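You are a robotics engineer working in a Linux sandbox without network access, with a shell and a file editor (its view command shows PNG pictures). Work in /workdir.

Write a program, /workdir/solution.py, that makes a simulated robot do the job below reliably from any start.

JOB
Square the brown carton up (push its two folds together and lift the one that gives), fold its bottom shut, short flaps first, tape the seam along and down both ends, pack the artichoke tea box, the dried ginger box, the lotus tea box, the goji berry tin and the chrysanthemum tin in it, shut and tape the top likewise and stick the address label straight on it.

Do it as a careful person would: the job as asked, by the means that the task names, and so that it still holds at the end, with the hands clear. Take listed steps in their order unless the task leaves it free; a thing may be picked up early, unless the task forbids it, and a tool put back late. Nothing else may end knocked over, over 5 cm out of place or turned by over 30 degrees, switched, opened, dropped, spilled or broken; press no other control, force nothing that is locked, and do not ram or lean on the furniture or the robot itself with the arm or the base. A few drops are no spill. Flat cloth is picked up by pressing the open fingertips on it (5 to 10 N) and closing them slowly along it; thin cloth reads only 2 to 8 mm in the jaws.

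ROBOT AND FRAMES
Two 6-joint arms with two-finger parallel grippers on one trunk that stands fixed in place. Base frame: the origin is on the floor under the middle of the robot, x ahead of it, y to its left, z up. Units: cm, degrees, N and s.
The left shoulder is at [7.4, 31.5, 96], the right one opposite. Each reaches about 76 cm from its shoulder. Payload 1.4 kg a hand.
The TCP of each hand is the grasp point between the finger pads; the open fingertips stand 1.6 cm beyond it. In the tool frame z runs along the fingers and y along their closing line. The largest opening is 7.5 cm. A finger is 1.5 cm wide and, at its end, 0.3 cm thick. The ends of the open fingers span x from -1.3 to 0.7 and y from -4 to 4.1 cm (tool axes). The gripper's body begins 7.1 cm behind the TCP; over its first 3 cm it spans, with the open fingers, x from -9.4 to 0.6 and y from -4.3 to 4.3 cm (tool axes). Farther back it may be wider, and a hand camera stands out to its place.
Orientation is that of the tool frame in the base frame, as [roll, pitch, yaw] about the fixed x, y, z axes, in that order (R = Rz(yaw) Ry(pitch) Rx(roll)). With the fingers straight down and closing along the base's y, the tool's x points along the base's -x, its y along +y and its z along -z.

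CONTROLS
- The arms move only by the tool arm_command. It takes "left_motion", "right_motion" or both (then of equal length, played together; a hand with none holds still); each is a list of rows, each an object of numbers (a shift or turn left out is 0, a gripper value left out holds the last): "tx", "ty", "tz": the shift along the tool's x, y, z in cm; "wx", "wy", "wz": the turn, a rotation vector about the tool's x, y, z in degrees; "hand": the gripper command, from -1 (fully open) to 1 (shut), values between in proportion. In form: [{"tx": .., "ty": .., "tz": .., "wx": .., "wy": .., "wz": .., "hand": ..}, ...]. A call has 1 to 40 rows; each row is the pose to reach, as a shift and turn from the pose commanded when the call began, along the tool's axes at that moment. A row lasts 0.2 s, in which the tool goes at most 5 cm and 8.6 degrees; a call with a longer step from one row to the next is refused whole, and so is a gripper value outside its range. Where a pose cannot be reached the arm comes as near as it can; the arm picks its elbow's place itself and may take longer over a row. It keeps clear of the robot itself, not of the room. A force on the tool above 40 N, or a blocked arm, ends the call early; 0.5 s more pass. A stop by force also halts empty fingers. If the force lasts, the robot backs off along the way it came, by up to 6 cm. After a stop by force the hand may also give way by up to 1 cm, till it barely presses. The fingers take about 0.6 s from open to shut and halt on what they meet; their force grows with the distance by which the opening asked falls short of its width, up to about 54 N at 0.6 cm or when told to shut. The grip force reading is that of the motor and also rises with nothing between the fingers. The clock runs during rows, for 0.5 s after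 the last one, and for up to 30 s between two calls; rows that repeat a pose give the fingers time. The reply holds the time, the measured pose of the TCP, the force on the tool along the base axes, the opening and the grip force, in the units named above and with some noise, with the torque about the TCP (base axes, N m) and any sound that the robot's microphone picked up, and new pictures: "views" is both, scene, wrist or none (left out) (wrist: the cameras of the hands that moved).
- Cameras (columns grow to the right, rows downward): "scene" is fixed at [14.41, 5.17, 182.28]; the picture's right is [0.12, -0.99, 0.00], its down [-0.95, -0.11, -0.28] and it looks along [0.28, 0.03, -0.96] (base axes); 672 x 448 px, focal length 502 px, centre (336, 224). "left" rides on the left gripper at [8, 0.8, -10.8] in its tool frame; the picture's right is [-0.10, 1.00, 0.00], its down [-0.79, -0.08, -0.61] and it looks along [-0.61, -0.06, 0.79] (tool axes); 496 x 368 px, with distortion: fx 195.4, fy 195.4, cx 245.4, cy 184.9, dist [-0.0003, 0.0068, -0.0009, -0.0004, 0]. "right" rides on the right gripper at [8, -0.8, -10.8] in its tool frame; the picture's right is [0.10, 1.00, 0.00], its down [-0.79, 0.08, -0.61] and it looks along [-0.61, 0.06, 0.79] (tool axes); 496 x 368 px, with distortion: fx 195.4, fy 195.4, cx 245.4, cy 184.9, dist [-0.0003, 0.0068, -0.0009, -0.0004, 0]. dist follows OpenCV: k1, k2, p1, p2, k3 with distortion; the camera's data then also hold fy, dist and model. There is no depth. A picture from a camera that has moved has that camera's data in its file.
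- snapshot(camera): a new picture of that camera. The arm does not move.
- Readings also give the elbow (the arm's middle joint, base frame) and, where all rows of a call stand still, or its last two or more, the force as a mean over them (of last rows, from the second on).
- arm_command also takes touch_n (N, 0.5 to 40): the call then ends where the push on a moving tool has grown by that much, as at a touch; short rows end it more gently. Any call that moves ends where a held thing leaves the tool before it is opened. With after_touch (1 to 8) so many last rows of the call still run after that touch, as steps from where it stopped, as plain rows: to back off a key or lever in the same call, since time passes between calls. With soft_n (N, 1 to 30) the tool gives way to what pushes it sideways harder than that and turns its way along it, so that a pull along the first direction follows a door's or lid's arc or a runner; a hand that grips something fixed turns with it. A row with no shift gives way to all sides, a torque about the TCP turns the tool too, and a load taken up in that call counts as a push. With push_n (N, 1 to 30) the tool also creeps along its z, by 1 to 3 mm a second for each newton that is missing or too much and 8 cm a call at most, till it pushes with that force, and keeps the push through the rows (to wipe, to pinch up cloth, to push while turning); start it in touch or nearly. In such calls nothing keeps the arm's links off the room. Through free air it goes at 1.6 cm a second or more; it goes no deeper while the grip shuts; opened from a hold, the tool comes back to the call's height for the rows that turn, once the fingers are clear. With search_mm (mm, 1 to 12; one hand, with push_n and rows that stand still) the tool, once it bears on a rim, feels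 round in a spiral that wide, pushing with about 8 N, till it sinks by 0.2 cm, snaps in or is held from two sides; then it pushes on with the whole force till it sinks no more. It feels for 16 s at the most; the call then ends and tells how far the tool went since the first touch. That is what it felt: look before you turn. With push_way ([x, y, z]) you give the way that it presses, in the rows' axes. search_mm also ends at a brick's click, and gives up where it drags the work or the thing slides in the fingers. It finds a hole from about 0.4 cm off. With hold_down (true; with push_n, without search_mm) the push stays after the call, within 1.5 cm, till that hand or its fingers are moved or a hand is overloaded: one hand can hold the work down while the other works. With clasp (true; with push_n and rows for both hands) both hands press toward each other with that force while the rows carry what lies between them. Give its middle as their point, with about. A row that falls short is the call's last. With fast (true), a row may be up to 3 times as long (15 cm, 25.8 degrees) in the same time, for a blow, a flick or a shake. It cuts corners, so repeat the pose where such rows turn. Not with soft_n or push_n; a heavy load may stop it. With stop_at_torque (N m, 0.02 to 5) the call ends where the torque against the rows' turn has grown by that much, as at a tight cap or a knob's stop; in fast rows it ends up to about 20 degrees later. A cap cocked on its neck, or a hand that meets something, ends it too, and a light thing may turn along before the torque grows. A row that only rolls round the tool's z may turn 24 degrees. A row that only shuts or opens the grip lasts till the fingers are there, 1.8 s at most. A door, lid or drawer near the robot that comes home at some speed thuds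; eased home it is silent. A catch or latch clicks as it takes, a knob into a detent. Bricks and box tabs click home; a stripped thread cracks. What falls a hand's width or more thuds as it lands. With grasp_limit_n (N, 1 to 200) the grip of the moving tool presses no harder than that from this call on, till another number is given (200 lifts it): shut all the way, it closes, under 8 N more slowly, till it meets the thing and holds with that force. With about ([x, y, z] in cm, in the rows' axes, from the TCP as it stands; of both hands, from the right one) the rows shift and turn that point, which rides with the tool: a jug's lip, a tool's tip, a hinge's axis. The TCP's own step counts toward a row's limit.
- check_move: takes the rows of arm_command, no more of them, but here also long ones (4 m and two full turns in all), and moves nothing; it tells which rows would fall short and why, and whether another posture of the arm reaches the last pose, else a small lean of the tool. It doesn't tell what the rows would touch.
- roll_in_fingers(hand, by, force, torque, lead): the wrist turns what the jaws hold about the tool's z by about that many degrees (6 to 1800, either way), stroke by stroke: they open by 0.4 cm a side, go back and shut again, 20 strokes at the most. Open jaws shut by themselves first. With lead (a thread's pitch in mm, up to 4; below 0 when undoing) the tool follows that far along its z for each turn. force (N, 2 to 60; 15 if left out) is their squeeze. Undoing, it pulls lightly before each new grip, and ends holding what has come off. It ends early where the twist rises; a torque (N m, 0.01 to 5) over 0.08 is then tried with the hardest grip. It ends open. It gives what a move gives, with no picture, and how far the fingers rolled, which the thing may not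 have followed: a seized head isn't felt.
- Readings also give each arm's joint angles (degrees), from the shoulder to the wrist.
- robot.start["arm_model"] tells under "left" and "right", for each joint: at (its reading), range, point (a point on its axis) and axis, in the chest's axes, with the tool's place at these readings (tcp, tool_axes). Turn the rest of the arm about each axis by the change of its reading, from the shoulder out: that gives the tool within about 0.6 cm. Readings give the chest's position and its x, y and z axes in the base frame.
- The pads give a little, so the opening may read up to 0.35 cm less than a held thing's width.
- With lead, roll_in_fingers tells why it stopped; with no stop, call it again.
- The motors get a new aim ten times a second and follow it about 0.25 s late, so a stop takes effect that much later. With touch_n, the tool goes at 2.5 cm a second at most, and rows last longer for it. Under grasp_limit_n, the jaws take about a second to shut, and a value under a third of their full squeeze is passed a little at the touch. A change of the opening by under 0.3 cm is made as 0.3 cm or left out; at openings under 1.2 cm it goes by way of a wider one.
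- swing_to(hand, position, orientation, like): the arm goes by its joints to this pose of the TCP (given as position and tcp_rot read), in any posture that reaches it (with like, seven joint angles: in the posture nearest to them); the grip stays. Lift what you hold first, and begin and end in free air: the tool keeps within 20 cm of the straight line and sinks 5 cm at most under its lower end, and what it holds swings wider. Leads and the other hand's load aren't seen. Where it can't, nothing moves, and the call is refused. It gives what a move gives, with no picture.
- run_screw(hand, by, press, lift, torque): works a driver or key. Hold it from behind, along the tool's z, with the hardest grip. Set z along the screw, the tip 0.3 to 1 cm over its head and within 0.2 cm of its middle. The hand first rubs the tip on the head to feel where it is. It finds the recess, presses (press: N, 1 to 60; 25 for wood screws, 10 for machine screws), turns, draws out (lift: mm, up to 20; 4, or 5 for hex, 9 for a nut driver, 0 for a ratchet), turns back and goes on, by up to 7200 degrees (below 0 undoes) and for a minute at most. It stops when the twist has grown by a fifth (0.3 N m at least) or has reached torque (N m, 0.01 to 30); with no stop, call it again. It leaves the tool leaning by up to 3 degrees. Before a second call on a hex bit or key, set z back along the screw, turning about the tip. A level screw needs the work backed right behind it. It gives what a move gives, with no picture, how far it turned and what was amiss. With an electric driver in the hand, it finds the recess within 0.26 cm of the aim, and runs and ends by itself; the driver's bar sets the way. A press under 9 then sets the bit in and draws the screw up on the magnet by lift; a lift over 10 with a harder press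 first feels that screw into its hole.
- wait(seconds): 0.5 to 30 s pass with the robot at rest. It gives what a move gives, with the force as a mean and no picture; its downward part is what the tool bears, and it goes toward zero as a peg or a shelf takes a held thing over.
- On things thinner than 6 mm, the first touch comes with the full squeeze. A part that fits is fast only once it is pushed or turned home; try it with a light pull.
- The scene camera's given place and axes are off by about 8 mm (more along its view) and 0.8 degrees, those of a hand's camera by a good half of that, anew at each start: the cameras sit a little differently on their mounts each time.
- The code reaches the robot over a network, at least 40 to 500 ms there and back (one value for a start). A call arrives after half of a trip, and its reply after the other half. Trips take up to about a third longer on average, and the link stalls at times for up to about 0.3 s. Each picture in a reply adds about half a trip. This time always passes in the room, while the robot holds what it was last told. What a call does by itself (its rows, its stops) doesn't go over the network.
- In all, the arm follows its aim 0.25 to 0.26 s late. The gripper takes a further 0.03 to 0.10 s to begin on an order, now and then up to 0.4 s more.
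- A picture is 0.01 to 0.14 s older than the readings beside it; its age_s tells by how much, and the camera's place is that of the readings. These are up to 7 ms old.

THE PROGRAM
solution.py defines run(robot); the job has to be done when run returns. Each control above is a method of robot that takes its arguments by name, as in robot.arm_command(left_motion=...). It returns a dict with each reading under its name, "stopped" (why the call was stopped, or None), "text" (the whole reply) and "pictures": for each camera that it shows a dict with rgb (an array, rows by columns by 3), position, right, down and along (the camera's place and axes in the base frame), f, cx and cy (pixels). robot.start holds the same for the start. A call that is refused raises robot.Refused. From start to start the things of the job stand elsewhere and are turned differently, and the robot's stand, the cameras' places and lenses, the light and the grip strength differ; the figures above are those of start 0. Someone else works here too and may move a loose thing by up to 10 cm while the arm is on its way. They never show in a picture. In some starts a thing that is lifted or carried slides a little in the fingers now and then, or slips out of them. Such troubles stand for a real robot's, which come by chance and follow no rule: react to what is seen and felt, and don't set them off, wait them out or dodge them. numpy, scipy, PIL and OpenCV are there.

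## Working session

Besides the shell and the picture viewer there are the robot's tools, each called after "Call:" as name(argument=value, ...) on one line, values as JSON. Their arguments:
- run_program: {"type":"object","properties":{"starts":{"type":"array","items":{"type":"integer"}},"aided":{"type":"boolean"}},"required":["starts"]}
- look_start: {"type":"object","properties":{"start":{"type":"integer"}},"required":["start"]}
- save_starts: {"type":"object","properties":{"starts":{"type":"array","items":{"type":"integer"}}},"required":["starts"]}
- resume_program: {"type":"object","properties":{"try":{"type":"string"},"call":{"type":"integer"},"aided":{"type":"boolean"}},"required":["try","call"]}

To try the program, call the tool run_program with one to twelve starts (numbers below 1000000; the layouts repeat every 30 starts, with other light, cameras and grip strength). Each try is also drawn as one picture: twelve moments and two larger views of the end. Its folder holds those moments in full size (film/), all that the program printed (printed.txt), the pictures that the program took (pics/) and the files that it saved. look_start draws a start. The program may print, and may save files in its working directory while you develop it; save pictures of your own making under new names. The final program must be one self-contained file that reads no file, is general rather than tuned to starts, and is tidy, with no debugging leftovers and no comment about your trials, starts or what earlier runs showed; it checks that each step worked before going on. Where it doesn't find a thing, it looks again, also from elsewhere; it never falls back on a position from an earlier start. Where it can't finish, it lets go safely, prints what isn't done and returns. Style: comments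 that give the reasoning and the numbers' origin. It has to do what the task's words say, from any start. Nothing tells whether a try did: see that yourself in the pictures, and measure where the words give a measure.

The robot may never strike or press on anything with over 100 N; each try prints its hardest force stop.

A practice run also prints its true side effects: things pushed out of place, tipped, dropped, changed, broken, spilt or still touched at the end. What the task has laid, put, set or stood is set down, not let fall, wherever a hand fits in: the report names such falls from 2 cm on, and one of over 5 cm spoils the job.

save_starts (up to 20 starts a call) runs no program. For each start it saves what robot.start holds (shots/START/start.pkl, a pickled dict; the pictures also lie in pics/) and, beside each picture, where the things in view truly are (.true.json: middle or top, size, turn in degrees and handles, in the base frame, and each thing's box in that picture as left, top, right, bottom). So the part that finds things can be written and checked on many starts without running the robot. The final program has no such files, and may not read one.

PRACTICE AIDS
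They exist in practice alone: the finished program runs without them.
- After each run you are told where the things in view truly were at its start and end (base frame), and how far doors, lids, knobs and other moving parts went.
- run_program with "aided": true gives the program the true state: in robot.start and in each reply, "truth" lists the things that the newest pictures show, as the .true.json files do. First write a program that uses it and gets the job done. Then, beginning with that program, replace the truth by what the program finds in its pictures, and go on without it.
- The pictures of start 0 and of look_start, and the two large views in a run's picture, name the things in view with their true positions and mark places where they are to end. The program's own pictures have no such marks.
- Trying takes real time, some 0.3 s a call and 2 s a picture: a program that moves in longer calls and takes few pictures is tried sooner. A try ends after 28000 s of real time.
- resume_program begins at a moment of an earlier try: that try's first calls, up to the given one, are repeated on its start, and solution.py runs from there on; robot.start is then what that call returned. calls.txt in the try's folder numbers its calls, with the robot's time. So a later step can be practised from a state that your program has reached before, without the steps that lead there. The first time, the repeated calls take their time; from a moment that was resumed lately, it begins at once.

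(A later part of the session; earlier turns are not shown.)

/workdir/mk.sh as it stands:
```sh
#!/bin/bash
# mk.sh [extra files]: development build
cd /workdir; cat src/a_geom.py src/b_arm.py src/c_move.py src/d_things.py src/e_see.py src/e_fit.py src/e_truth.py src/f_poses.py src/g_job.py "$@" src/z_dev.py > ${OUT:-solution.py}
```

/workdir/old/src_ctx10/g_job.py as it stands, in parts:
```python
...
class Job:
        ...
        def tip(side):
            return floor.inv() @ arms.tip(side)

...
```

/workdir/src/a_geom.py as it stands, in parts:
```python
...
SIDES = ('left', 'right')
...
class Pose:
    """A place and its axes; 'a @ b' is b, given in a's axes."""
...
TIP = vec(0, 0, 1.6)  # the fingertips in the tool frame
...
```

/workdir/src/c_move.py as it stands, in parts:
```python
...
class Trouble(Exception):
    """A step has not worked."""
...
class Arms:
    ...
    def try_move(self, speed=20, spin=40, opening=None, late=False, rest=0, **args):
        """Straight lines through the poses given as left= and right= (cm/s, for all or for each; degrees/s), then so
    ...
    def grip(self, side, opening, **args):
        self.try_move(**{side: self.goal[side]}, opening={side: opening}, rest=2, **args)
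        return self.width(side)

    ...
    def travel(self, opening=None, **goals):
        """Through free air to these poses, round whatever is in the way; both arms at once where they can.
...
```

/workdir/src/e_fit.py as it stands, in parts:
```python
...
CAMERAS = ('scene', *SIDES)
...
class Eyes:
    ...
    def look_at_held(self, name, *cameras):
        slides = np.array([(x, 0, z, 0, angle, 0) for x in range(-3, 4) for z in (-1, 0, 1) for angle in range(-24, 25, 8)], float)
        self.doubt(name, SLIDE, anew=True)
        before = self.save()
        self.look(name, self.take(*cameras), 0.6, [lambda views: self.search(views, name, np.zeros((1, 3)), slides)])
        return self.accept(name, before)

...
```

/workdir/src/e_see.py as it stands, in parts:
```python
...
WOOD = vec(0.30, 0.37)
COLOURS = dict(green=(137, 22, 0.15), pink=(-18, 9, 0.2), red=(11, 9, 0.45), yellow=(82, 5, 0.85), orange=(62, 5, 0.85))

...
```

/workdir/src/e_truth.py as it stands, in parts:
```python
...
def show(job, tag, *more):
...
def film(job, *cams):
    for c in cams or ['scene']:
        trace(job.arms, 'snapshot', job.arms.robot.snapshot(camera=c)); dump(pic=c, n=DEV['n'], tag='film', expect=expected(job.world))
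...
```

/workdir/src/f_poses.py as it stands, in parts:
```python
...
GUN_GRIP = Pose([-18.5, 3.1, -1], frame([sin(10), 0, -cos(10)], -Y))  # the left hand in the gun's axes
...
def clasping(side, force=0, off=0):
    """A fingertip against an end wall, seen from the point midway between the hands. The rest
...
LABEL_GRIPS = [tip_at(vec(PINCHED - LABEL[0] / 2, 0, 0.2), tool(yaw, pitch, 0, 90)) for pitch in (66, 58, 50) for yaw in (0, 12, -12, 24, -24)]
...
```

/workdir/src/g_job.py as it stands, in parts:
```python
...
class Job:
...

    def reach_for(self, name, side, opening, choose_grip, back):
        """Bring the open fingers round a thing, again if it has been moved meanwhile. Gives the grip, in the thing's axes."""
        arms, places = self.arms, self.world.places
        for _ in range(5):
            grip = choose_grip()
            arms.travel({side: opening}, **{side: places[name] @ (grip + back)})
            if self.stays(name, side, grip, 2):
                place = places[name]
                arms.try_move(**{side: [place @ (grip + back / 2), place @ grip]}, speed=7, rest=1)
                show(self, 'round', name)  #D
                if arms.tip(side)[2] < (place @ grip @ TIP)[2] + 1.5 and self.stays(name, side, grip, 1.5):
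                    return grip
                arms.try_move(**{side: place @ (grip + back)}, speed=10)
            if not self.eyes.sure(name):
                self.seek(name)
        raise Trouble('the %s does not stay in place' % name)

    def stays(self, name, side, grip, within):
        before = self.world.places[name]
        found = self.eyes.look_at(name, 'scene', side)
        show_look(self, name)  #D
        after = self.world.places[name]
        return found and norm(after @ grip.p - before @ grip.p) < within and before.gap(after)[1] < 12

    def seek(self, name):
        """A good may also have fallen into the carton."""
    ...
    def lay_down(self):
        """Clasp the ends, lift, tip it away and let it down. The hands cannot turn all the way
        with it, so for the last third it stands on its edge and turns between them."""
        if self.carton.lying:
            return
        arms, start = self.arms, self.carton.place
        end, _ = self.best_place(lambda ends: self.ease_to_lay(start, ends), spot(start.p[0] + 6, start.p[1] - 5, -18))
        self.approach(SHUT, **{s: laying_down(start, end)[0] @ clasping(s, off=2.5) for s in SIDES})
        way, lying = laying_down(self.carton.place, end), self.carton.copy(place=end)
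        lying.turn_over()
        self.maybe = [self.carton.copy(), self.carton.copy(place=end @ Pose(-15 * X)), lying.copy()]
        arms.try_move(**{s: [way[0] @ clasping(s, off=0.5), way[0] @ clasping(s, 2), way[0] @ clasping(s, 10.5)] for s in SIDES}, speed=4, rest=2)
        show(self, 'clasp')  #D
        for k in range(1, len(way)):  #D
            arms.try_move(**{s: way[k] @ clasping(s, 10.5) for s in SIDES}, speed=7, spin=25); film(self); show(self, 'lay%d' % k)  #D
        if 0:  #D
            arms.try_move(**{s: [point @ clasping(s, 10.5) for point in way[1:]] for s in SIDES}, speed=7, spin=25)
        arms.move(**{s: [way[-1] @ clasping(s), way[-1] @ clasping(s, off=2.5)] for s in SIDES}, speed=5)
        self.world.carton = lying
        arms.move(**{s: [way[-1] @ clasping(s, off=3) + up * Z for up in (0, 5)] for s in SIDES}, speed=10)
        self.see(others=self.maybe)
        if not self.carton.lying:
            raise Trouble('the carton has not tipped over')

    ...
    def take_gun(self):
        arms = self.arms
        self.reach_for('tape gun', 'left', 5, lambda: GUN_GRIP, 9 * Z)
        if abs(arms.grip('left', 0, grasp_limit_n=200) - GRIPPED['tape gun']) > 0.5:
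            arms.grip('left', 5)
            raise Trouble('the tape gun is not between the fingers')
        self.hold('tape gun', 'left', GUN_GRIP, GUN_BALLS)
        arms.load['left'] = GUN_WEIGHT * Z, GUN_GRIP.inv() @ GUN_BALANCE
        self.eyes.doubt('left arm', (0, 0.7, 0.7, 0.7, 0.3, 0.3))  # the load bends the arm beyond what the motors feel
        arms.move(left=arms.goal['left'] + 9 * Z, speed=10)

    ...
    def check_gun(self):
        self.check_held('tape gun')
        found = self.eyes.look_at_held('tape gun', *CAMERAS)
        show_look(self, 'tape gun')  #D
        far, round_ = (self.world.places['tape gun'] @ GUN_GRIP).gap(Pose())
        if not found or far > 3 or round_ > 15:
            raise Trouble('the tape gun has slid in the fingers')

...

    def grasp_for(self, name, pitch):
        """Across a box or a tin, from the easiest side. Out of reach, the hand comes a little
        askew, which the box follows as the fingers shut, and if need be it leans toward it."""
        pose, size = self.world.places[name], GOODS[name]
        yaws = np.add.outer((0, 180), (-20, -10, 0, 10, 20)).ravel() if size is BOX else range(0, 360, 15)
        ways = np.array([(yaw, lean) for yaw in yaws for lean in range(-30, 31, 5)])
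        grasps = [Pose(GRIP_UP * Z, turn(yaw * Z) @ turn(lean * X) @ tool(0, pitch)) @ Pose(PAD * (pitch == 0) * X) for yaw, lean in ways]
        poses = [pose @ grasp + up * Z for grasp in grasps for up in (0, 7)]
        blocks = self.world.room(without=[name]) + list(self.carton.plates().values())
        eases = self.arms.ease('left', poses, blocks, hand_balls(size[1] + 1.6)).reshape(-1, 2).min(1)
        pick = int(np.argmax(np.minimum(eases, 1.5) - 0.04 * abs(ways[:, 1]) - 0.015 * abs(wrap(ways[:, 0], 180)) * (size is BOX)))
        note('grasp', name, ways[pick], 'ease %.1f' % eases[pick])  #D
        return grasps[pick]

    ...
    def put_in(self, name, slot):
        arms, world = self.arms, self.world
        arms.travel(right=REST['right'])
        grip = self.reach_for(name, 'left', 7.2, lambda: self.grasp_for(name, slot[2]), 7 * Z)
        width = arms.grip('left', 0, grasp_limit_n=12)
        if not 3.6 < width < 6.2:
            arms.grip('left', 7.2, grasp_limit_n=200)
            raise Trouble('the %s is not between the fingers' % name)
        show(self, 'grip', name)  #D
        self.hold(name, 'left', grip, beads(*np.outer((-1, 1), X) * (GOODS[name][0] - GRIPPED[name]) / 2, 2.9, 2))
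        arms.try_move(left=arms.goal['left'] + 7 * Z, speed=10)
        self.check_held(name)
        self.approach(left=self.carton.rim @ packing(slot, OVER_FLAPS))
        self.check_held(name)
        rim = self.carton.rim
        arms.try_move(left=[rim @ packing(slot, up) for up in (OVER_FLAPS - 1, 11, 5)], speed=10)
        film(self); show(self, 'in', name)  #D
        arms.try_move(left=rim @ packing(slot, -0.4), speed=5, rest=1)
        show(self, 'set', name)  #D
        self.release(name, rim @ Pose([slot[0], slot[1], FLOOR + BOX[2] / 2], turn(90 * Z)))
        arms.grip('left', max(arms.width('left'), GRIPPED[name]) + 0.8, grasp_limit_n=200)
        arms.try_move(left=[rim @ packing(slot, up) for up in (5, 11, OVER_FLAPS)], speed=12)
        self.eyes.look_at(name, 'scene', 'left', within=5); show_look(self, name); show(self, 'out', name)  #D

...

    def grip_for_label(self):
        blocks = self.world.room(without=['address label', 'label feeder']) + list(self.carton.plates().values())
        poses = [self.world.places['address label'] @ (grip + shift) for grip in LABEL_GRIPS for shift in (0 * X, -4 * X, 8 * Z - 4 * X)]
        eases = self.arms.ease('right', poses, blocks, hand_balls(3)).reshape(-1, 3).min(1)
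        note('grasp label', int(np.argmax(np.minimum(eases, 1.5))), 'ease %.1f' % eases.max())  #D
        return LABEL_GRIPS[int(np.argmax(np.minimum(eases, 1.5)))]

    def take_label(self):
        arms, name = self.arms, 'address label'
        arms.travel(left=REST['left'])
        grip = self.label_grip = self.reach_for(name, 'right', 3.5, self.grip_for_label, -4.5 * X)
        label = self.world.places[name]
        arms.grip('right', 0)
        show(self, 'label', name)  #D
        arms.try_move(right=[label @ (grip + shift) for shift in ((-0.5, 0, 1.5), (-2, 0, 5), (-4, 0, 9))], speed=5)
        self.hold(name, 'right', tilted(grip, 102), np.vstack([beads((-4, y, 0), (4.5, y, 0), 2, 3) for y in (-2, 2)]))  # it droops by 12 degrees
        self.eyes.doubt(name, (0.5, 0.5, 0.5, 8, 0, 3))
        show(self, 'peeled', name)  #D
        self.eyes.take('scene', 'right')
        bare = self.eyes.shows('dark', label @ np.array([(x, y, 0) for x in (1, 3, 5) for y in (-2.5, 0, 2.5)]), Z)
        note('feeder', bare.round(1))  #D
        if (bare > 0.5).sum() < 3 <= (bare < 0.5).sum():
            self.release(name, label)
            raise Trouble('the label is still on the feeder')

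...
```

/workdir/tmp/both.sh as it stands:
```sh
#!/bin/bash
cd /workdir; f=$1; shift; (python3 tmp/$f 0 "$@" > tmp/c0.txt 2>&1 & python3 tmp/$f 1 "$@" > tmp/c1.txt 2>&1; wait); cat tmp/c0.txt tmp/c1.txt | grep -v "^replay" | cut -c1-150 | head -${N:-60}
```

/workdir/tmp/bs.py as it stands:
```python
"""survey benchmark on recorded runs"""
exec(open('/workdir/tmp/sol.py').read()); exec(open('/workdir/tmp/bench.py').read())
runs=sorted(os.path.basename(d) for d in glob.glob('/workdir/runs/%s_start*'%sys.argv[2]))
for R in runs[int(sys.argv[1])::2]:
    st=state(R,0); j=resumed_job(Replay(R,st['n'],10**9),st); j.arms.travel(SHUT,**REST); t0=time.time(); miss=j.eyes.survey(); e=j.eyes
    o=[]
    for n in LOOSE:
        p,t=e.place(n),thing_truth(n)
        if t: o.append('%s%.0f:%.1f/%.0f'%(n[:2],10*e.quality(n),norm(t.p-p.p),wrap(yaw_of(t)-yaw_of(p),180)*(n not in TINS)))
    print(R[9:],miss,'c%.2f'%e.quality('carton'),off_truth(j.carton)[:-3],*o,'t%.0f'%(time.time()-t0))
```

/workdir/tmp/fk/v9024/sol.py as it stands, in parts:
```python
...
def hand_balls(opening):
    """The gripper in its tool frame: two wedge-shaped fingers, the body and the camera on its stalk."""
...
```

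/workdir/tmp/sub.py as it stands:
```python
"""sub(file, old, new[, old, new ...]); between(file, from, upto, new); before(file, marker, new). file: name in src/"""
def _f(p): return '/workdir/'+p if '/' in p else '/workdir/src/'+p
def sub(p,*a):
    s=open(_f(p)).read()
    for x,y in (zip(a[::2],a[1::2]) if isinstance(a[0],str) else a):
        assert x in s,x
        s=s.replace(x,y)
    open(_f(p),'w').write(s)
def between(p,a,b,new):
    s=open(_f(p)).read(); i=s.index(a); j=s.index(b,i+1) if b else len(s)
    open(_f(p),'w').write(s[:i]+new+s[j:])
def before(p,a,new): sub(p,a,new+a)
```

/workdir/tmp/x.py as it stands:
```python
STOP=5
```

```bash
cd /workdir; grep -B1 "carton has moved\|not as expected" runs/0[23]*/log.txt | grep -v "^--" | cut -c6-175 | head -50
```

```text
029_start0/log.txt-249  see carton q0.40/326 4/5 (59.9 -2.1 -1.5) sh87 f[0,-3,6,-4] D(-10.7 0.3 -0.5) t121 
029_start0/log.txt:TROUBLE the carton is not as expected
029_start17/log.txt-171  see carton q0.39/259 1/2 (39.8 5.2 -31.0) sh88 f[90,90,52,90] D(3.5 -0.4 -1.0) t90 bbf=53 fbf=50
029_start17/log.txt:TROUBLE the carton is not as expected
029_start17/log.txt-183  see carton q0.42/212 0/2 (42.9 2.9 -34.5) sh88 f[90,90,52,90] D(-0.4 -0.1 2.5) t90 bbf=53 fbf=50
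029_start17/log.txt:TROUBLE the carton is not as expected
029_start17/log.txt:GAVE UP the carton is not as expected clock 303
031_start0/log.txt-270  see carton q0.38/223 0/2 (41.5 4.2 -36.6) sh92 f[-2,1,-19,-7] D(1.0 0.9 0.6) t90 ftf=-6
031_start0/log.txt:TROUBLE the carton is not as expected
031_start1/log.txt-353  see carton q0.46/307 0/2 (38.4 4.5 -35.2) sh91 f[14,0,-16,17] D(1.7 0.3 0.2) t90 ftf=-9 rtf=17
031_start1/log.txt:TROUBLE the carton is not as expected
031_start13/log.txt-330  see carton q0.50/284 0/2 (39.4 5.7 -36.7) sh92 f[15,0,-14,17] D(2.3 0.2 -0.3) t90 ftf=-8 rtf=16
031_start13/log.txt:TROUBLE the carton is not as expected
031_start13/log.txt-341  see carton q0.49/314 0/2 (39.5 5.8 -36.9) sh91 f[16,0,-21,16] D(2.3 0.2 -0.1) t90 ftf=-8 rtf=16
031_start13/log.txt:TROUBLE the carton is not as expected
031_start17/log.txt-437  see carton q0.70/200 1/2 (44.7 -5.0 -39.1) sh89 f[90,90,81,90] D(0.5 -0.5 0.1) t90 btf=53 ftf=42 rtf=88
031_start17/log.txt:TROUBLE the carton has moved
031_start19/log.txt-136  see carton q0.49/316 1/2 (43.6 1.4 -42.7) sh88 f[93,90,53,90] D(-1.3 0.2 2.7) t90 rbf=88 bbf=53 fbf=53 lbf=88
031_start19/log.txt:TROUBLE the carton is not as expected
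031_start19/log.txt-148  see carton q0.49/313 1/2 (43.7 1.4 -43.1) sh88 f[92,90,53,90] D(-1.3 0.1 3.1) t90 rbf=88 bbf=53 fbf=53 lbf=88
031_start19/log.txt:TROUBLE the carton is not as expected
031_start19/log.txt:GAVE UP the carton is not as expected clock 209
031_start2/log.txt-229  see carton q0.25/507 0/2 (31.8 5.2 -36.9) sh90 f[91,93,91,93] D(14.1 -1.5 -3.1) t180 
031_start2/log.txt:TROUBLE the carton is not as expected
031_start24/log.txt-265  see carton q0.45/265 1/2 (42.4 1.5 -32.5) sh90 f[2,6,-4,-3] D(0.4 2.1 -1.5) t90 
031_start24/log.txt:TROUBLE the carton is not as expected
031_start24/log.txt-511  see carton q0.45/351 0/2 (45.9 2.1 -30.2) sh90 f[90,90,90,90] D(0.0 0.7 1.2) t90 
031_start24/log.txt:TROUBLE the carton is not as expected
031_start24/log.txt-522  see carton q0.45/350 0/2 (46.0 2.2 -30.1) sh90 f[90,90,90,90] D(0.0 0.6 1.1) t90 
031_start24/log.txt:TROUBLE the carton is not as expected
031_start24/log.txt-533  see carton q0.46/342 0/2 (45.9 2.1 -30.0) sh90 f[90,90,90,90] D(0.0 0.7 1.0) t90 
031_start24/log.txt:TROUBLE the carton is not as expected
031_start24/log.txt:GAVE UP the carton is not as expected clock 931
031_start7/log.txt-414  see carton q0.61/275 1/2 (36.5 13.2 -41.1) sh89 f[90,90,90,90] D(10.7 -5.1 0.1) t90 
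031_start7/log.txt:TROUBLE the carton has moved
031_start7/log.txt-426  see carton q0.78/266 1/2 (33.4 9.6 -41.1) sh87 f[90,90,90,90] D(10.7 -0.3 0.1) t90 
031_start7/log.txt:TROUBLE the carton has moved
031_start7/log.txt-438  see carton q0.78/264 1/2 (33.5 9.7 -41.0) sh87 f[90,90,90,90] D(10.7 -0.5 0.0) t90 
031_start7/log.txt:TROUBLE the carton has moved
031_start7/log.txt:GAVE UP the carton has moved clock 799
```

```bash
cd /workdir/tmp; python3 - <<'E'
exec(open('sub.py').read())
sub('e_see.py',"COLOURS = dict(green=(137, 22, 0.15), pink=(-18, 9, 0.2), red=(11, 9, 0.45), yellow=(82, 5, 0.85), orange=(62, 5, 0.85))",
"COLOURS = dict(green=(131, 26, 0.15), pink=(-15, 12, 0.2), red=(16, 11, 0.45), yellow=(82, 6, 0.85), orange=(63, 6.5, 0.85))")
between('g_job.py',"    def reach_for(","    def stays(",'''    def reach_for(self, name, side, opening, choose_way):
        """Bring the open fingers round a thing, again if it has been moved meanwhile.
        The way there, in the thing's axes, starts where the hand looks at it and ends in the grip. Gives the grip."""
        arms, places = self.arms, self.world.places
        for _ in range(5):
            *lead, grip = choose_way()
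            arms.travel({side: opening}, **{side: places[name] @ lead[0]})
            if self.stays(name, side, grip, 2):
                place = places[name]
                arms.try_move(**{side: [place @ pose for pose in (*lead[1:], grip)]}, speed=7, rest=1)
                show(self, 'round', name)  #D
                if arms.tip(side)[2] < (place @ grip @ TIP)[2] + 1.5 and self.stays(name, side, grip, 1.5):
                    return grip
                arms.try_move(**{side: [place @ pose for pose in lead[::-1]]}, speed=10)
            self.seek(name)
        raise Trouble('the %s does not stay in place' % name)

''')
sub('g_job.py',"self.reach_for('tape gun', 'left', 5, lambda: GUN_GRIP, 9 * Z)","self.reach_for('tape gun', 'left', 5, lambda: [GUN_GRIP + up * Z for up in (9, 4.5, 0)])",
"found = self.eyes.look_at_held('tape gun', *CAMERAS)","found = self.eyes.look_at_held('tape gun', 'scene', 'left')",
"lambda: self.grasp_for(name, slot[2]), 7 * Z)","lambda: self.way_to(name, slot[2]))",
"    def grasp_for(self, name, pitch):","    def way_to(self, name, pitch):",
"""        poses = [pose @ grasp + up * Z for grasp in grasps for up in (0, 7)]
""","""        leads = [[grasp @ Pose(-7 * Z) + 3 * Z, grasp + 4.5 * Z, grasp] for grasp in grasps]  # the camera looks along the fingers
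        poses = [pose @ step for lead in leads for step in (*lead, lead[-1] + 7 * Z)]
""",
"hand_balls(size[1] + 1.6)).reshape(-1, 2).min(1)","hand_balls(size[1] + 1.6)).reshape(-1, 4).min(1)",
"        return grasps[pick]","        return leads[pick]",
"    def grip_for_label(self):","    def way_to_label(self):",
"        return LABEL_GRIPS[int(np.argmax(np.minimum(eases, 1.5)))]","        return [LABEL_GRIPS[int(np.argmax(np.minimum(eases, 1.5)))] - back * X for back in (4.5, 2, 0)]",
"self.reach_for(name, 'right', 3.5, self.grip_for_label, -4.5 * X)","self.reach_for(name, 'right', 3.5, self.way_to_label)",
"""        for k in range(1, len(way)):  #D
            arms.try_move(**{s: way[k] @ clasping(s, 10.5) for s in SIDES}, speed=7, spin=25); film(self); show(self, 'lay%d' % k)  #D
        if 0:  #D
            arms.try_move(**{s: [point @ clasping(s, 10.5) for point in way[1:]] for s in SIDES}, speed=7, spin=25)
""","""        arms.try_move(**{s: [point @ clasping(s, 10.5) for point in way[1:]] for s in SIDES}, speed=7, spin=25)
        film(self); show(self, 'laid')  #D
""")
E
cd ..; ./mk.sh /dev/null; tmp/both.sh bs.py 031 | cut -c1-130; Q=1 tmp/both.sh bg.py; ./fk.sh 0:15 15:30 420 | cut -c1-170 | head -50
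```

```text
0 [] c0.77 D(-1.0 0.3 -0.1) ta9:0.9/0 ad9:0.7/1 ar8:1.1/1 dr9:1.0/0 lo9:1.0/1 go9:1.0/0 ch9:1.1/-0 t7
13 [] c0.78 D(-0.6 -0.0 -0.5) ta9:0.4/1 ad9:0.4/0 ar9:0.4/-0 dr9:0.5/-0 lo9:0.5/0 go8:0.4/0 ch9:0.6/-0 t5
18 [] c0.77 D(-0.6 -0.4 -0.0) ta9:0.8/0 ad9:0.6/-0 ar8:0.7/0 dr9:0.8/1 lo9:0.8/1 go8:0.7/-0 ch8:0.7/0 t5
2 [] c0.75 D(-0.0 -0.3 -0.5) ta9:0.4/-0 ad9:0.4/-0 ar8:0.6/-1 dr9:0.6/-1 lo9:0.6/-0 go9:0.7/-0 ch9:0.6/-0 t6
24 [] c0.82 D(-0.4 -0.2 -0.3) ta9:0.4/0 ad9:0.4/-0 ar8:0.4/2 dr9:0.6/1 lo9:0.6/0 go8:0.6/0 ch9:0.6/-0 t7
4 [] c0.82 D(-1.2 0.2 -0.1) ta9:0.9/0 ad9:1.0/-1 ar9:0.9/2 dr9:1.0/1 lo9:1.0/1 go8:1.0/-0 ch9:1.0/-0 t5
1 [] c0.82 D(-0.7 0.1 -0.2) ta9:0.7/0 ad9:0.5/-0 ar8:0.8/-1 dr9:0.9/-0 lo9:0.9/0 go9:0.7/-0 ch9:0.8/0 t6
17 [] c0.79 D(-0.5 -0.1 -0.6) ta9:0.3/-1 ad9:0.4/-0 ar9:0.4/-0 dr9:0.4/-0 lo9:0.4/0 go9:0.4/-0 ch8:0.4/-0 t5
19 [] c0.81 D(-1.0 0.4 0.5) ta9:1.2/0 ad9:0.7/1 ar8:1.4/1 dr8:1.4/-0 lo8:1.3/1 go8:1.3/-0 ch9:1.3/-0 t6
21 [] c0.80 D(-0.7 0.1 0.5) ta9:0.6/1 ad9:0.6/-0 ar9:0.8/0 dr8:0.8/0 lo8:0.8/1 go9:0.8/-0 ch9:0.8/-0 t5
26 [] c0.77 D(-0.5 0.3 0.3) ta9:0.5/1 ad9:0.4/0 ar9:0.8/1 dr8:0.8/1 lo9:0.8/1 go8:0.7/0 ch9:0.7/-0 t5
7 [] c0.77 D(0.1 0.4 0.4) ta9:0.2/2 ad9:0.5/2 ar8:0.3/1 dr8:0.3/1 lo8:0.3/1 go9:0.4/-0 ch9:0.3/-0 t5
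tape gun 13 q [0.86 0.95] xy [0.6 1.3] z 0.0 yaw 1.9
address  4 q [0.22 0.81] xy [1. 5.] z 0.1 yaw 6.6
artichok 12 q [0.48 0.87] xy [1. 3.] z 0.9 yaw 2.4
dried gi 5 q [0.68 0.92] xy [0.6 1.3] z 0.1 yaw 1.2
lotus te 5 q [0.88 0.91] xy [0.5 1.1] z 0.1 yaw 0.9
goji ber 7 q [0.81 0.84] xy [0.7 1.1] z 0.3 yaw 0.0
chrysant 10 q [0.38 0.79] xy [1. 2.] z 0.4 yaw 0.0
tape gun 14 q [0.91 0.94] xy [0.6 1. ] z 0.0 yaw 1.1
address  5 q [0.37 0.92] xy [0.7 3.5] z 0.1 yaw 5.3
artichok 8 q [0.   0.91] xy [ 1.  15.5] z 6.0 yaw 45.6
dried gi 5 q [0.65 0.82] xy [0.7 1. ] z 0.2 yaw 1.7
lotus te 11 q [0.73 0.84] xy [0.6 0.9] z 0.4 yaw 1.4
goji ber 9 q [0.74 0.8 ] xy [0.7 0.9] z 0.5 yaw 0.0
chrysant 5 q [0.79 0.87] xy [0.6 0.9] z 0.2 yaw 0.0
0 t722 E 3.0 3.0 1.8 5.2 4.0 2.3 1.8 3.5 3.5 G 0.8 1.8 0.9 1.5 1.6 5.7 reach_for:l.11x11x6=0.3 reach_forT:l.j4=3.8 reach_for:l.8x5x4=0.4 approachT:l.j4=3.6 stick_label:ar
1 t718 E 1.6 1.7 1.8 3.0 4.1 2.3 1.6 4.4 3.7 G 0.6 2.0 0.9 2.1 1.7 1.3 reach_for:l.11x11x6=0.1 reach_for:l.8x5x4=0.4 stick_label:arms=2.3
2 t708 E 2.8 1.7 1.8 3.1 4.1 2.3 1.5 3.2 3.0 G 0.9 0.1 2.4 1.3 3.3 4.4 drag_into_p:r.11x8x0=0.5 reach_for:l.11x11x6=0.1 PI:l.11x11x6=0.1 stick_label:arms=2.2
3 t720 E 2.8 1.8 1.7 4.0 4.1 2.3 1.5 3.3 3.0 G 0.7 2.1 1.0 2.2 1.5 4.3 drag_into_p:r.11x8x0=0.0 reach_for:l.11x11x6=0.2 reach_for:l.8x5x4=0.5 approachT:l.j3=3.3 reach_for
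4 t706 E 0.8 0.8 1.4 3.6 4.1 2.1 0.7 3.2 3.3 G 0.7 1.2 1.0 2.2 1.2 2.0 PF:l.11x11x6=-0.0 reach_for:l.11x11x6=0.2 reach_for:l.8x5x4=0.2 approachT:l.j3=3.5 stick_label:arms
5 t719 E 1.8 1.9 1.7 4.0 4.1 2.3 1.6 4.4 3.6 G 0.5 1.6 1.0 2.2 1.5 5.1 reach_for:l.11x11x6=0.0 reach_for:l.8x5x4=0.5 approachT:l.j4=3.8 stick_label:arms=2.2
6 t718 E 1.6 0.7 1.7 3.0 4.2 2.2 0.8 3.7 3.2 G 0.7 2.5 0.9 2.2 1.6 3.1 reach_for:l.11x11x6=0.2 reach_for:l.8x5x4=0.4 stick_label:arms=2.3
7 t707 E 0.2 0.7 1.7 3.7 4.1 2.2 0.7 3.2 3.3 G 0.7 1.7 1.0 2.2 1.6 2.6 approachT:r.24x84x5=0.2 PF:l.11x11x6=-0.1 PF:r.24x84x5=0.2 PF:r.11x8x0=-0.4 PF:r.12x12x8=-0.7 overb
8 t722 E 2.9 3.0 1.8 5.2 4.1 2.3 1.8 3.4 3.5 G 0.5 1.8 1.0 1.9 1.8 5.9 reach_for:l.11x11x6=0.0 reach_forT:l.j4=3.8 approachT:l.j4=3.7 stick_label:arms=2.3
9 t725 E 2.8 3.0 1.8 6.7 4.0 2.3 1.8 3.5 3.5 G 0.7 1.3 1.0 2.2 1.5 5.9 reach_for:l.11x11x6=0.2 reach_for:l.8x5x4=0.5 reach_forT:l.j4=3.7 approachT:l.j4=3.6 stick_label:ar
10 t720 E 3.0 3.0 1.8 5.2 4.0 2.3 1.8 3.0 3.5 G 0.5 1.8 1.0 1.9 1.8 5.2 reach_for:l.11x11x6=0.0 reach_forT:l.j4=3.8 approachT:l.j4=3.6 stick_label:arms=2.2
11 t721 E 2.2 3.0 1.9 5.6 3.8 1.9 2.1 3.3 3.4 G 0.5 2.0 1.0 2.5 1.8 5.4 reach_for:l.11x11x6=-0.0 reach_for:l.8x5x4=0.5 approachT:l.j4=3.8 reach_forT:l.j4=3.7 stick_label:
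12 t722 E 3.0 3.0 1.8 6.7 4.0 2.3 1.8 3.4 3.5 G 0.7 2.0 1.0 2.2 1.5 6.4 reach_for:l.11x11x6=0.2 reach_for:l.8x5x4=0.5 approachT:l.j4=3.6 reach_forT:l.j4=3.7 stick_label:a
13 t706 E 1.5 0.6 1.7 3.0 4.2 2.2 0.9 3.1 4.3 G 0.6 2.0 1.0 2.2 1.4 3.3 reach_for:l.11x11x6=0.1 reach_for:l.8x5x4=0.5 stick_label:arms=2.3
14 t721 E 3.0 3.0 1.8 5.2 4.0 2.3 1.8 3.4 3.5 G 0.5 1.8 1.0 1.9 1.8 5.8 reach_for:l.11x11x6=0.0 reach_forT:l.j4=3.8 approachT:l.j4=3.7 stick_label:arms=2.2
15 t719 E 1.5 1.9 1.7 4.1 4.1 2.3 1.5 3.3 3.0 G 0.6 2.1 1.0 2.2 1.5 5.1 reach_for:l.11x11x6=0.1 reach_for:l.8x5x4=0.5 approachT:l.j3=3.4 reach_forT:l.j3=3.1 stick_label:a
16 t721 E 3.0 3.0 1.9 5.6 3.9 1.9 2.1 3.4 3.4 G 0.5 2.0 1.0 2.5 1.8 5.0 reach_for:l.11x11x6=-0.0 reach_for:l.8x5x4=0.5 approachT:l.j4=3.7 reach_forT:l.j4=3.6 stick_label:
17 t707 E 0.9 1.7 1.5 7.4 4.0 2.0 1.4 3.6 3.7 G 0.4 1.7 1.0 2.2 1.8 4.4 PF:l.11x11x6=-0.0 reach_for:l.11x11x6=-0.1 reach_for:l.8x5x4=0.5 reach_forT:l.j4=3.8 stick_label:a
18 t722 E 2.4 2.9 1.7 5.7 4.2 2.2 1.6 3.4 3.6 G 0.5 1.3 1.0 1.4 1.6 4.0 lay_down:l.j3=-5.6 approachT:l.j3=-3.2 reach_for:l.11x11x6=0.0 approachT:l.j4=3.7 reach_forT:l.j3=
19 t707 E 2.7 3.0 1.8 5.2 4.0 2.3 1.8 3.4 3.8 G 0.8 1.5 1.0 2.0 1.7 2.9 reach_for:l.11x11x6=0.3 reach_for:l.8x5x4=0.4 stick_label:arms=2.3
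20 t721 E 2.1 1.8 1.8 4.0 4.1 2.3 1.5 3.2 3.7 G 0.7 2.1 0.9 2.1 1.5 5.1 reach_for:l.11x11x6=0.2 reach_for:l.8x5x4=0.4 approachT:l.j3=2.8 reach_forT:l.j4=3.5 stick_label:a
21 t706 E 0.8 0.7 1.7 3.1 4.2 2.2 0.9 3.2 4.3 G 0.5 1.8 1.0 2.2 1.6 1.4 PF:l.11x11x6=0.0 PF:r.11x8x0=0.4 reach_for:l.11x11x6=0.0 stick_label:arms=2.3
22 t721 E 3.0 2.0 1.8 5.8 4.1 2.4 1.8 3.4 3.7 G 0.7 1.8 0.9 1.6 1.5 3.5 surveyT:l.j4=2.8 drag_into_p:r.11x8x0=-0.2 reach_for:l.11x11x6=0.2 reach_for:l.8x5x4=0.4 approachT
23 t709 E 2.0 1.7 1.8 4.2 4.1 2.3 1.5 3.4 3.0 G 0.5 1.8 1.0 2.1 1.5 4.6 reach_for:l.11x11x6=-0.0 reach_for:l.8x5x4=0.4 approachT:l.j4=3.9 reach_forT:l.j3=3.0 stick_label:
24 t722 E 3.0 3.0 1.8 6.7 4.0 2.3 1.8 3.5 3.5 G 0.9 2.0 1.0 2.5 1.5 4.6 reach_for:l.8x5x4=0.4 stick_label:arms=2.2
25 t723 E 2.9 3.0 1.8 6.7 4.0 2.3 1.8 3.3 3.5 G 0.7 2.0 1.0 2.2 1.5 3.3 reach_for:l.11x11x6=0.2 reach_for:l.8x5x4=0.5 approachT:l.j4=3.6 reach_forT:l.j4=3.7 stick_label:a
26 t725 E 3.0 3.0 1.8 6.7 4.1 2.3 1.8 3.4 3.5 G 0.7 1.3 1.0 2.2 1.5 5.8 reach_for:l.11x11x6=0.2 reach_for:l.8x5x4=0.5 reach_forT:l.j4=3.7 approachT:l.j4=3.5 stick_label:a
27 t725 E 3.0 3.0 1.8 6.7 4.0 2.3 1.8 3.3 3.5 G 0.7 1.3 1.0 2.2 1.5 5.8 reach_for:l.11x11x6=0.2 reach_for:l.8x5x4=0.5 reach_forT:l.j4=3.7 approachT:l.j4=3.6 stick_label:a
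28 t722 E 3.0 3.0 1.8 6.7 4.0 2.3 1.8 3.2 3.5 G 0.7 2.0 1.0 2.2 1.5 5.8 reach_for:l.11x11x6=0.2 reach_for:l.8x5x4=0.5 approachT:l.j4=3.6 reach_forT:l.j4=3.7 stick_label:a
29 t725 E 3.0 3.0 1.8 6.7 4.0 2.3 1.8 3.4 3.5 G 0.7 1.3 1.0 2.2 1.5 5.8 reach_for:l.11x11x6=0.2 reach_for:l.8x5x4=0.5 reach_forT:l.j4=3.6 approachT:l.j4=3.5 stick_label:a
```

```bash
cd /workdir; printf 'LIMIT=1200\nATTEMPTS=4\n' > tmp/x.py; ./mk.sh tmp/x.py; cp -r src old/src_032; cp solution.py old/sol_032.py
```

```text
(no output)
```

Call:
run_program(starts=[33,35,36,41,45,52,53,54,32,47,37,48], aided=true)

```text
start 33: the program ran to its end; ended at 5 s after 5 calls; force stops 0; side effects: none; picture: runs/032_start33/film.png
truly, at the start (base frame, cm): brown carton middle [41.8, 1.0, 74.2], turned -90.0 degrees; artichoke tea box middle [60.0, 31.5, 76.8], turned -90.0 degrees; brown carton inside top [37.3, 1.0, 81.8], turned -90.0 degrees; dried ginger box middle [52.6, 31.5, 76.8], turned -90.0 degrees; lotus tea box middle [45.2, 31.5, 76.8], turned -90.0 degrees; goji berry tin middle [57.8, 20.7, 76.8], turned -90.0 degrees; chrysanthemum tin middle [47.8, 20.7, 76.8], turned -90.0 degrees; address label middle [52.7, -31.5, 81.5], turned -90.0 degrees; brown carton front bottom flap middle [32.9, 1.0, 74.2], turned to 0.0 degrees (shut 90.0, open 0.0); brown carton left bottom flap middle [33.3, 4.5, 74.8], turned to 0.0 degrees (shut 90.0, open 0.0); brown carton back bottom flap middle [32.9, -14.0, 75.1], turned to 0.0 degrees (shut 90.0, open 0.0); brown carton left wall middle [41.8, 4.5, 74.8], turned to 2.0 degrees (shut 90.0, open 0.0); brown carton back wall middle [41.8, -14.0, 75.1], turned to 178.0 degrees (shut 90.0, open 0.0); brown carton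 left top flap middle [50.3, 4.5, 74.8], turned to 0.0 degrees (shut 90.0, open 0.0); brown carton front top flap middle [50.7, 1.0, 74.2], turned to 0.0 degrees (shut 90.0, open 0.0); brown carton back top flap middle [50.7, -14.0, 75.1], turned to 0.0 degrees (shut 90.0, open 0.0)
truly, at the end (base frame, cm): brown carton middle [41.8, 1.0, 74.2], turned -90.0 degrees; artichoke tea box middle [60.0, 31.5, 76.8], turned -90.0 degrees; brown carton inside top [37.3, 1.0, 81.8], turned -90.0 degrees; dried ginger box middle [52.6, 31.5, 76.8], turned -90.0 degrees; lotus tea box middle [45.2, 31.5, 76.8], turned -90.0 degrees; goji berry tin middle [57.8, 20.7, 76.8], turned -90.0 degrees; chrysanthemum tin middle [47.8, 20.7, 76.8], turned -90.0 degrees; address label middle [52.7, -31.5, 81.5], turned -90.0 degrees; red tape gun middle [34.3, 29.0, 76.9], turned -90.0 degrees; brown carton right bottom flap middle [33.3, -17.5, 74.4], turned to -0.0 degrees (shut 90.0, open 0.0); brown carton back bottom flap middle [32.9, -14.0, 75.1], turned to 0.0 degrees (shut 90.0, open 0.0); brown carton right wall middle [41.8, -17.5, 74.4], turned to 2.0 degrees (shut 90.0, open 0.0); brown carton back wall middle [41.8, -14.0, 75.1], turned to 178.0 degrees (shut 90.0, open 0.0); label feeder middle [55.3, -31.5, 77.7], turned -90.0 degrees; herb order board middle [52.8, 26.5, 74.4], turned -90.0 degrees; brown carton back top flap middle [50.7, -14.0, 75.1], turned to 0.0 degrees (shut 90.0, open 0.0)
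truly, parts that move: brown carton front bottom flap turns from 90 (shut) to 0 (open) degrees: 0 at the start, 0 to 0 on the way, 0 at the end; brown carton left bottom flap turns from 90 (shut) to 0 (open) degrees: 0 at the start, 0 to 0 on the way, 0 at the end; brown carton back bottom flap turns from 90 (shut) to 0 (open) degrees: 0 at the start, 0 to 0 on the way, 0 at the end; brown carton left wall turns from 90 (shut) to 0 (open) degrees: 2 at the start, 2 to 2 on the way, 2 at the end; brown carton back wall turns from 90 (shut) to 0 (open) degrees: 178 at the start, 178 to 178 on the way, 178 at the end; brown carton left top flap turns from 90 (shut) to 0 (open) degrees: 0 at the start, 0 to 0 on the way, 0 at the end; brown carton front top flap turns from 90 (shut) to 0 (open) degrees: 0 at the start, 0 to 0 on the way, 0 at the end; brown carton back top flap turns from 90 (shut) to 0 (open) degrees: 0 at the start, 0 to 0 on the way, 0 at the end

start 35: the program ran to its end; ended at 5 s after 5 calls; force stops 0; side effects: none; picture: runs/032_start35/film.png
truly, at the start (base frame, cm): brown carton middle [38.2, 3.7, 74.2], turned -80.0 degrees; artichoke tea box middle [60.0, 36.5, 76.8], turned -90.0 degrees; brown carton inside top [33.8, 2.9, 81.8], turned -80.0 degrees; dried ginger box middle [52.6, 36.5, 76.8], turned -90.0 degrees; lotus tea box middle [45.2, 36.5, 76.8], turned -90.0 degrees; goji berry tin middle [57.8, 25.7, 76.8], turned -90.0 degrees; chrysanthemum tin middle [47.8, 25.7, 76.8], turned -90.0 degrees; address label middle [49.2, -30.4, 81.5], turned -70.0 degrees; red tape gun middle [34.3, 34.0, 76.9], turned -90.0 degrees; label feeder middle [51.6, -29.5, 77.7], turned -70.0 degrees; herb order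 board middle [52.8, 31.5, 74.4], turned -90.0 degrees; brown carton right bottom flap middle [32.9, -16.0, 74.4], turned to -0.0 degrees (shut 90.0, open 0.0); brown carton back bottom flap middle [32.0, -12.6, 75.1], turned to 0.0 degrees (shut 90.0, open 0.0); brown carton right wall middle [41.3, -14.6, 74.4], turned to 2.0 degrees (shut 90.0, open 0.0); brown carton left wall middle [37.6, 7.1, 74.8], turned to 2.0 degrees (shut 90.0, open 0.0); brown carton left top flap middle [46.0, 8.6, 74.8], turned to 0.0 degrees (shut 90.0, open 0.0)
truly, at the end (base frame, cm): brown carton middle [38.2, 3.7, 74.2], turned -80.0 degrees; artichoke tea box middle [60.0, 36.5, 76.8], turned -90.0 degrees; brown carton inside top [33.8, 2.9, 81.8], turned -80.0 degrees; dried ginger box middle [52.6, 36.5, 76.8], turned -90.0 degrees; lotus tea box middle [45.2, 36.5, 76.8], turned -90.0 degrees; goji berry tin middle [57.8, 25.7, 76.8], turned -90.0 degrees; chrysanthemum tin middle [47.8, 25.7, 76.8], turned -90.0 degrees; address label middle [49.2, -30.4, 81.5], turned -70.0 degrees; red tape gun middle [34.3, 34.0, 76.9], turned -90.0 degrees; brown carton right bottom flap middle [32.9, -16.0, 74.4], turned to -0.0 degrees (shut 90.0, open 0.0); label feeder middle [51.6, -29.5, 77.7], turned -70.0 degrees; brown carton back bottom flap middle [32.0, -12.6, 75.1], turned to 0.0 degrees (shut 90.0, open 0.0); herb order board middle [52.8, 31.5, 74.4], turned -90.0 degrees; brown carton right wall middle [41.3, -14.6, 74.4], turned to 2.0 degrees (shut 90.0, open 0.0); brown carton back wall middle [40.7, -11.1, 75.1], turned to 178.0 degrees (shut 90.0, open 0.0); brown carton left bottom flap middle [29.2, 5.7, 74.8], turned to 0.0 degrees (shut 90.0, open 0.0)
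truly, parts that move: brown carton right bottom flap turns from 90 (shut) to 0 (open) degrees: -0 at the start, -0 to -0 on the way, -0 at the end; brown carton back bottom flap turns from 90 (shut) to 0 (open) degrees: 0 at the start, 0 to 0 on the way, 0 at the end; brown carton right wall turns from 90 (shut) to 0 (open) degrees: 2 at the start, 2 to 2 on the way, 2 at the end; brown carton left wall turns from 90 (shut) to 0 (open) degrees: 2 at the start, 2 to 2 on the way, 2 at the end; brown carton left top flap turns from 90 (shut) to 0 (open) degrees: 0 at the start, 0 to 0 on the way, 0 at the end; brown carton back wall turns from 90 (shut) to 0 (open) degrees: 178 at the start, 178 to 178 on the way, 178 at the end; brown carton left bottom flap turns from 90 (shut) to 0 (open) degrees: 0 at the start, 0 to 0 on the way, 0 at the end

start 36: the program ran to its end; ended at 5 s after 5 calls; force stops 0; side effects: none; picture: runs/032_start36/film.png
truly, at the start (base frame, cm): brown carton middle [35.6, 7.3, 74.2], turned -83.0 degrees; artichoke tea box middle [55.0, 41.5, 76.8], turned -90.0 degrees; brown carton inside top [31.1, 6.8, 81.8], turned -83.0 degrees; dried ginger box middle [47.6, 41.5, 76.8], turned -90.0 degrees; lotus tea box middle [40.2, 41.5, 76.8], turned -90.0 degrees; goji berry tin middle [52.8, 30.7, 76.8], turned -90.0 degrees; chrysanthemum tin middle [42.8, 30.7, 76.8], turned -90.0 degrees; address label middle [45.5, -26.2, 81.5], turned -78.0 degrees; brown carton front bottom flap middle [26.7, 6.3, 74.2], turned to 0.0 degrees (shut 90.0, open 0.0); brown carton back bottom flap middle [28.5, -8.6, 75.1], turned to 0.0 degrees (shut 90.0, open 0.0); brown carton left bottom flap middle [26.7, 9.8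, 74.8], turned to 0.0 degrees (shut 90.0, open 0.0); brown carton back wall middle [37.3, -7.6, 75.1], turned to 178.0 degrees (shut 90.0, open 0.0); brown carton left wall middle [35.2, 10.8, 74.8], turned to 2.0 degrees (shut 90.0, open 0.0); red tape gun middle [28.6, 40.5, 76.9], turned -91.0 degrees; brown carton front top flap middle [44.4, 8.3, 74.2], turned to 0.0 degrees (shut 90.0, open 0.0); brown carton back top flap middle [46.2, -6.5, 75.1], turned to 0.0 degrees (shut 90.0, open 0.0)
truly, at the end (base frame, cm): brown carton middle [35.6, 7.3, 74.2], turned -83.0 degrees; artichoke tea box middle [55.0, 41.5, 76.8], turned -90.0 degrees; brown carton inside top [31.1, 6.8, 81.8], turned -83.0 degrees; dried ginger box middle [47.6, 41.5, 76.8], turned -90.0 degrees; lotus tea box middle [40.2, 41.5, 76.8], turned -90.0 degrees; goji berry tin middle [52.8, 30.7, 76.8], turned -90.0 degrees; chrysanthemum tin middle [42.8, 30.7, 76.8], turned -90.0 degrees; address label middle [45.5, -26.2, 81.5], turned -78.0 degrees; red tape gun middle [28.6, 40.5, 76.9], turned -91.0 degrees; label feeder middle [48.1, -25.6, 77.7], turned -78.0 degrees; herb order board middle [47.8, 36.5, 74.4], turned -90.0 degrees; brown carton right bottom flap middle [29.3, -12.1, 74.4], turned to -0.0 degrees (shut 90.0, open 0.0); brown carton left bottom flap middle [26.7, 9.8, 74.8], turned to 0.0 degrees (shut 90.0, open 0.0); brown carton left wall middle [35.2, 10.8, 74.8], turned to 2.0 degrees (shut 90.0, open 0.0); brown carton back bottom flap middle [28.5, -8.6, 75.1], turned to 0.0 degrees (shut 90.0, open 0.0); brown carton right wall middle [37.7, -11.1, 74.4], turned to 2.0 degrees (shut 90.0, open 0.0)
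truly, parts that move: brown carton front bottom flap turns from 90 (shut) to 0 (open) degrees: 0 at the start, 0 to 0 on the way, 0 at the end; brown carton back bottom flap turns from 90 (shut) to 0 (open) degrees: 0 at the start, 0 to 0 on the way, 0 at the end; brown carton left bottom flap turns from 90 (shut) to 0 (open) degrees: 0 at the start, 0 to 0 on the way, 0 at the end; brown carton back wall turns from 90 (shut) to 0 (open) degrees: 178 at the start, 178 to 178 on the way, 178 at the end; brown carton left wall turns from 90 (shut) to 0 (open) degrees: 2 at the start, 2 to 2 on the way, 2 at the end; brown carton front top flap turns from 90 (shut) to 0 (open) degrees: 0 at the start, 0 to 0 on the way, 0 at the end; brown carton back top flap turns from 90 (shut) to 0 (open) degrees: 0 at the start, 0 to 0 on the way, 0 at the end; brown carton left top flap turns from 90 (shut) to 0 (open) degrees: 0 at the start, 0 to 0 on the way, 0 at the end

start 41: the program ran to its end; ended at 5 s after 5 calls; force stops 0; side effects: none; picture: runs/032_start41/film.png
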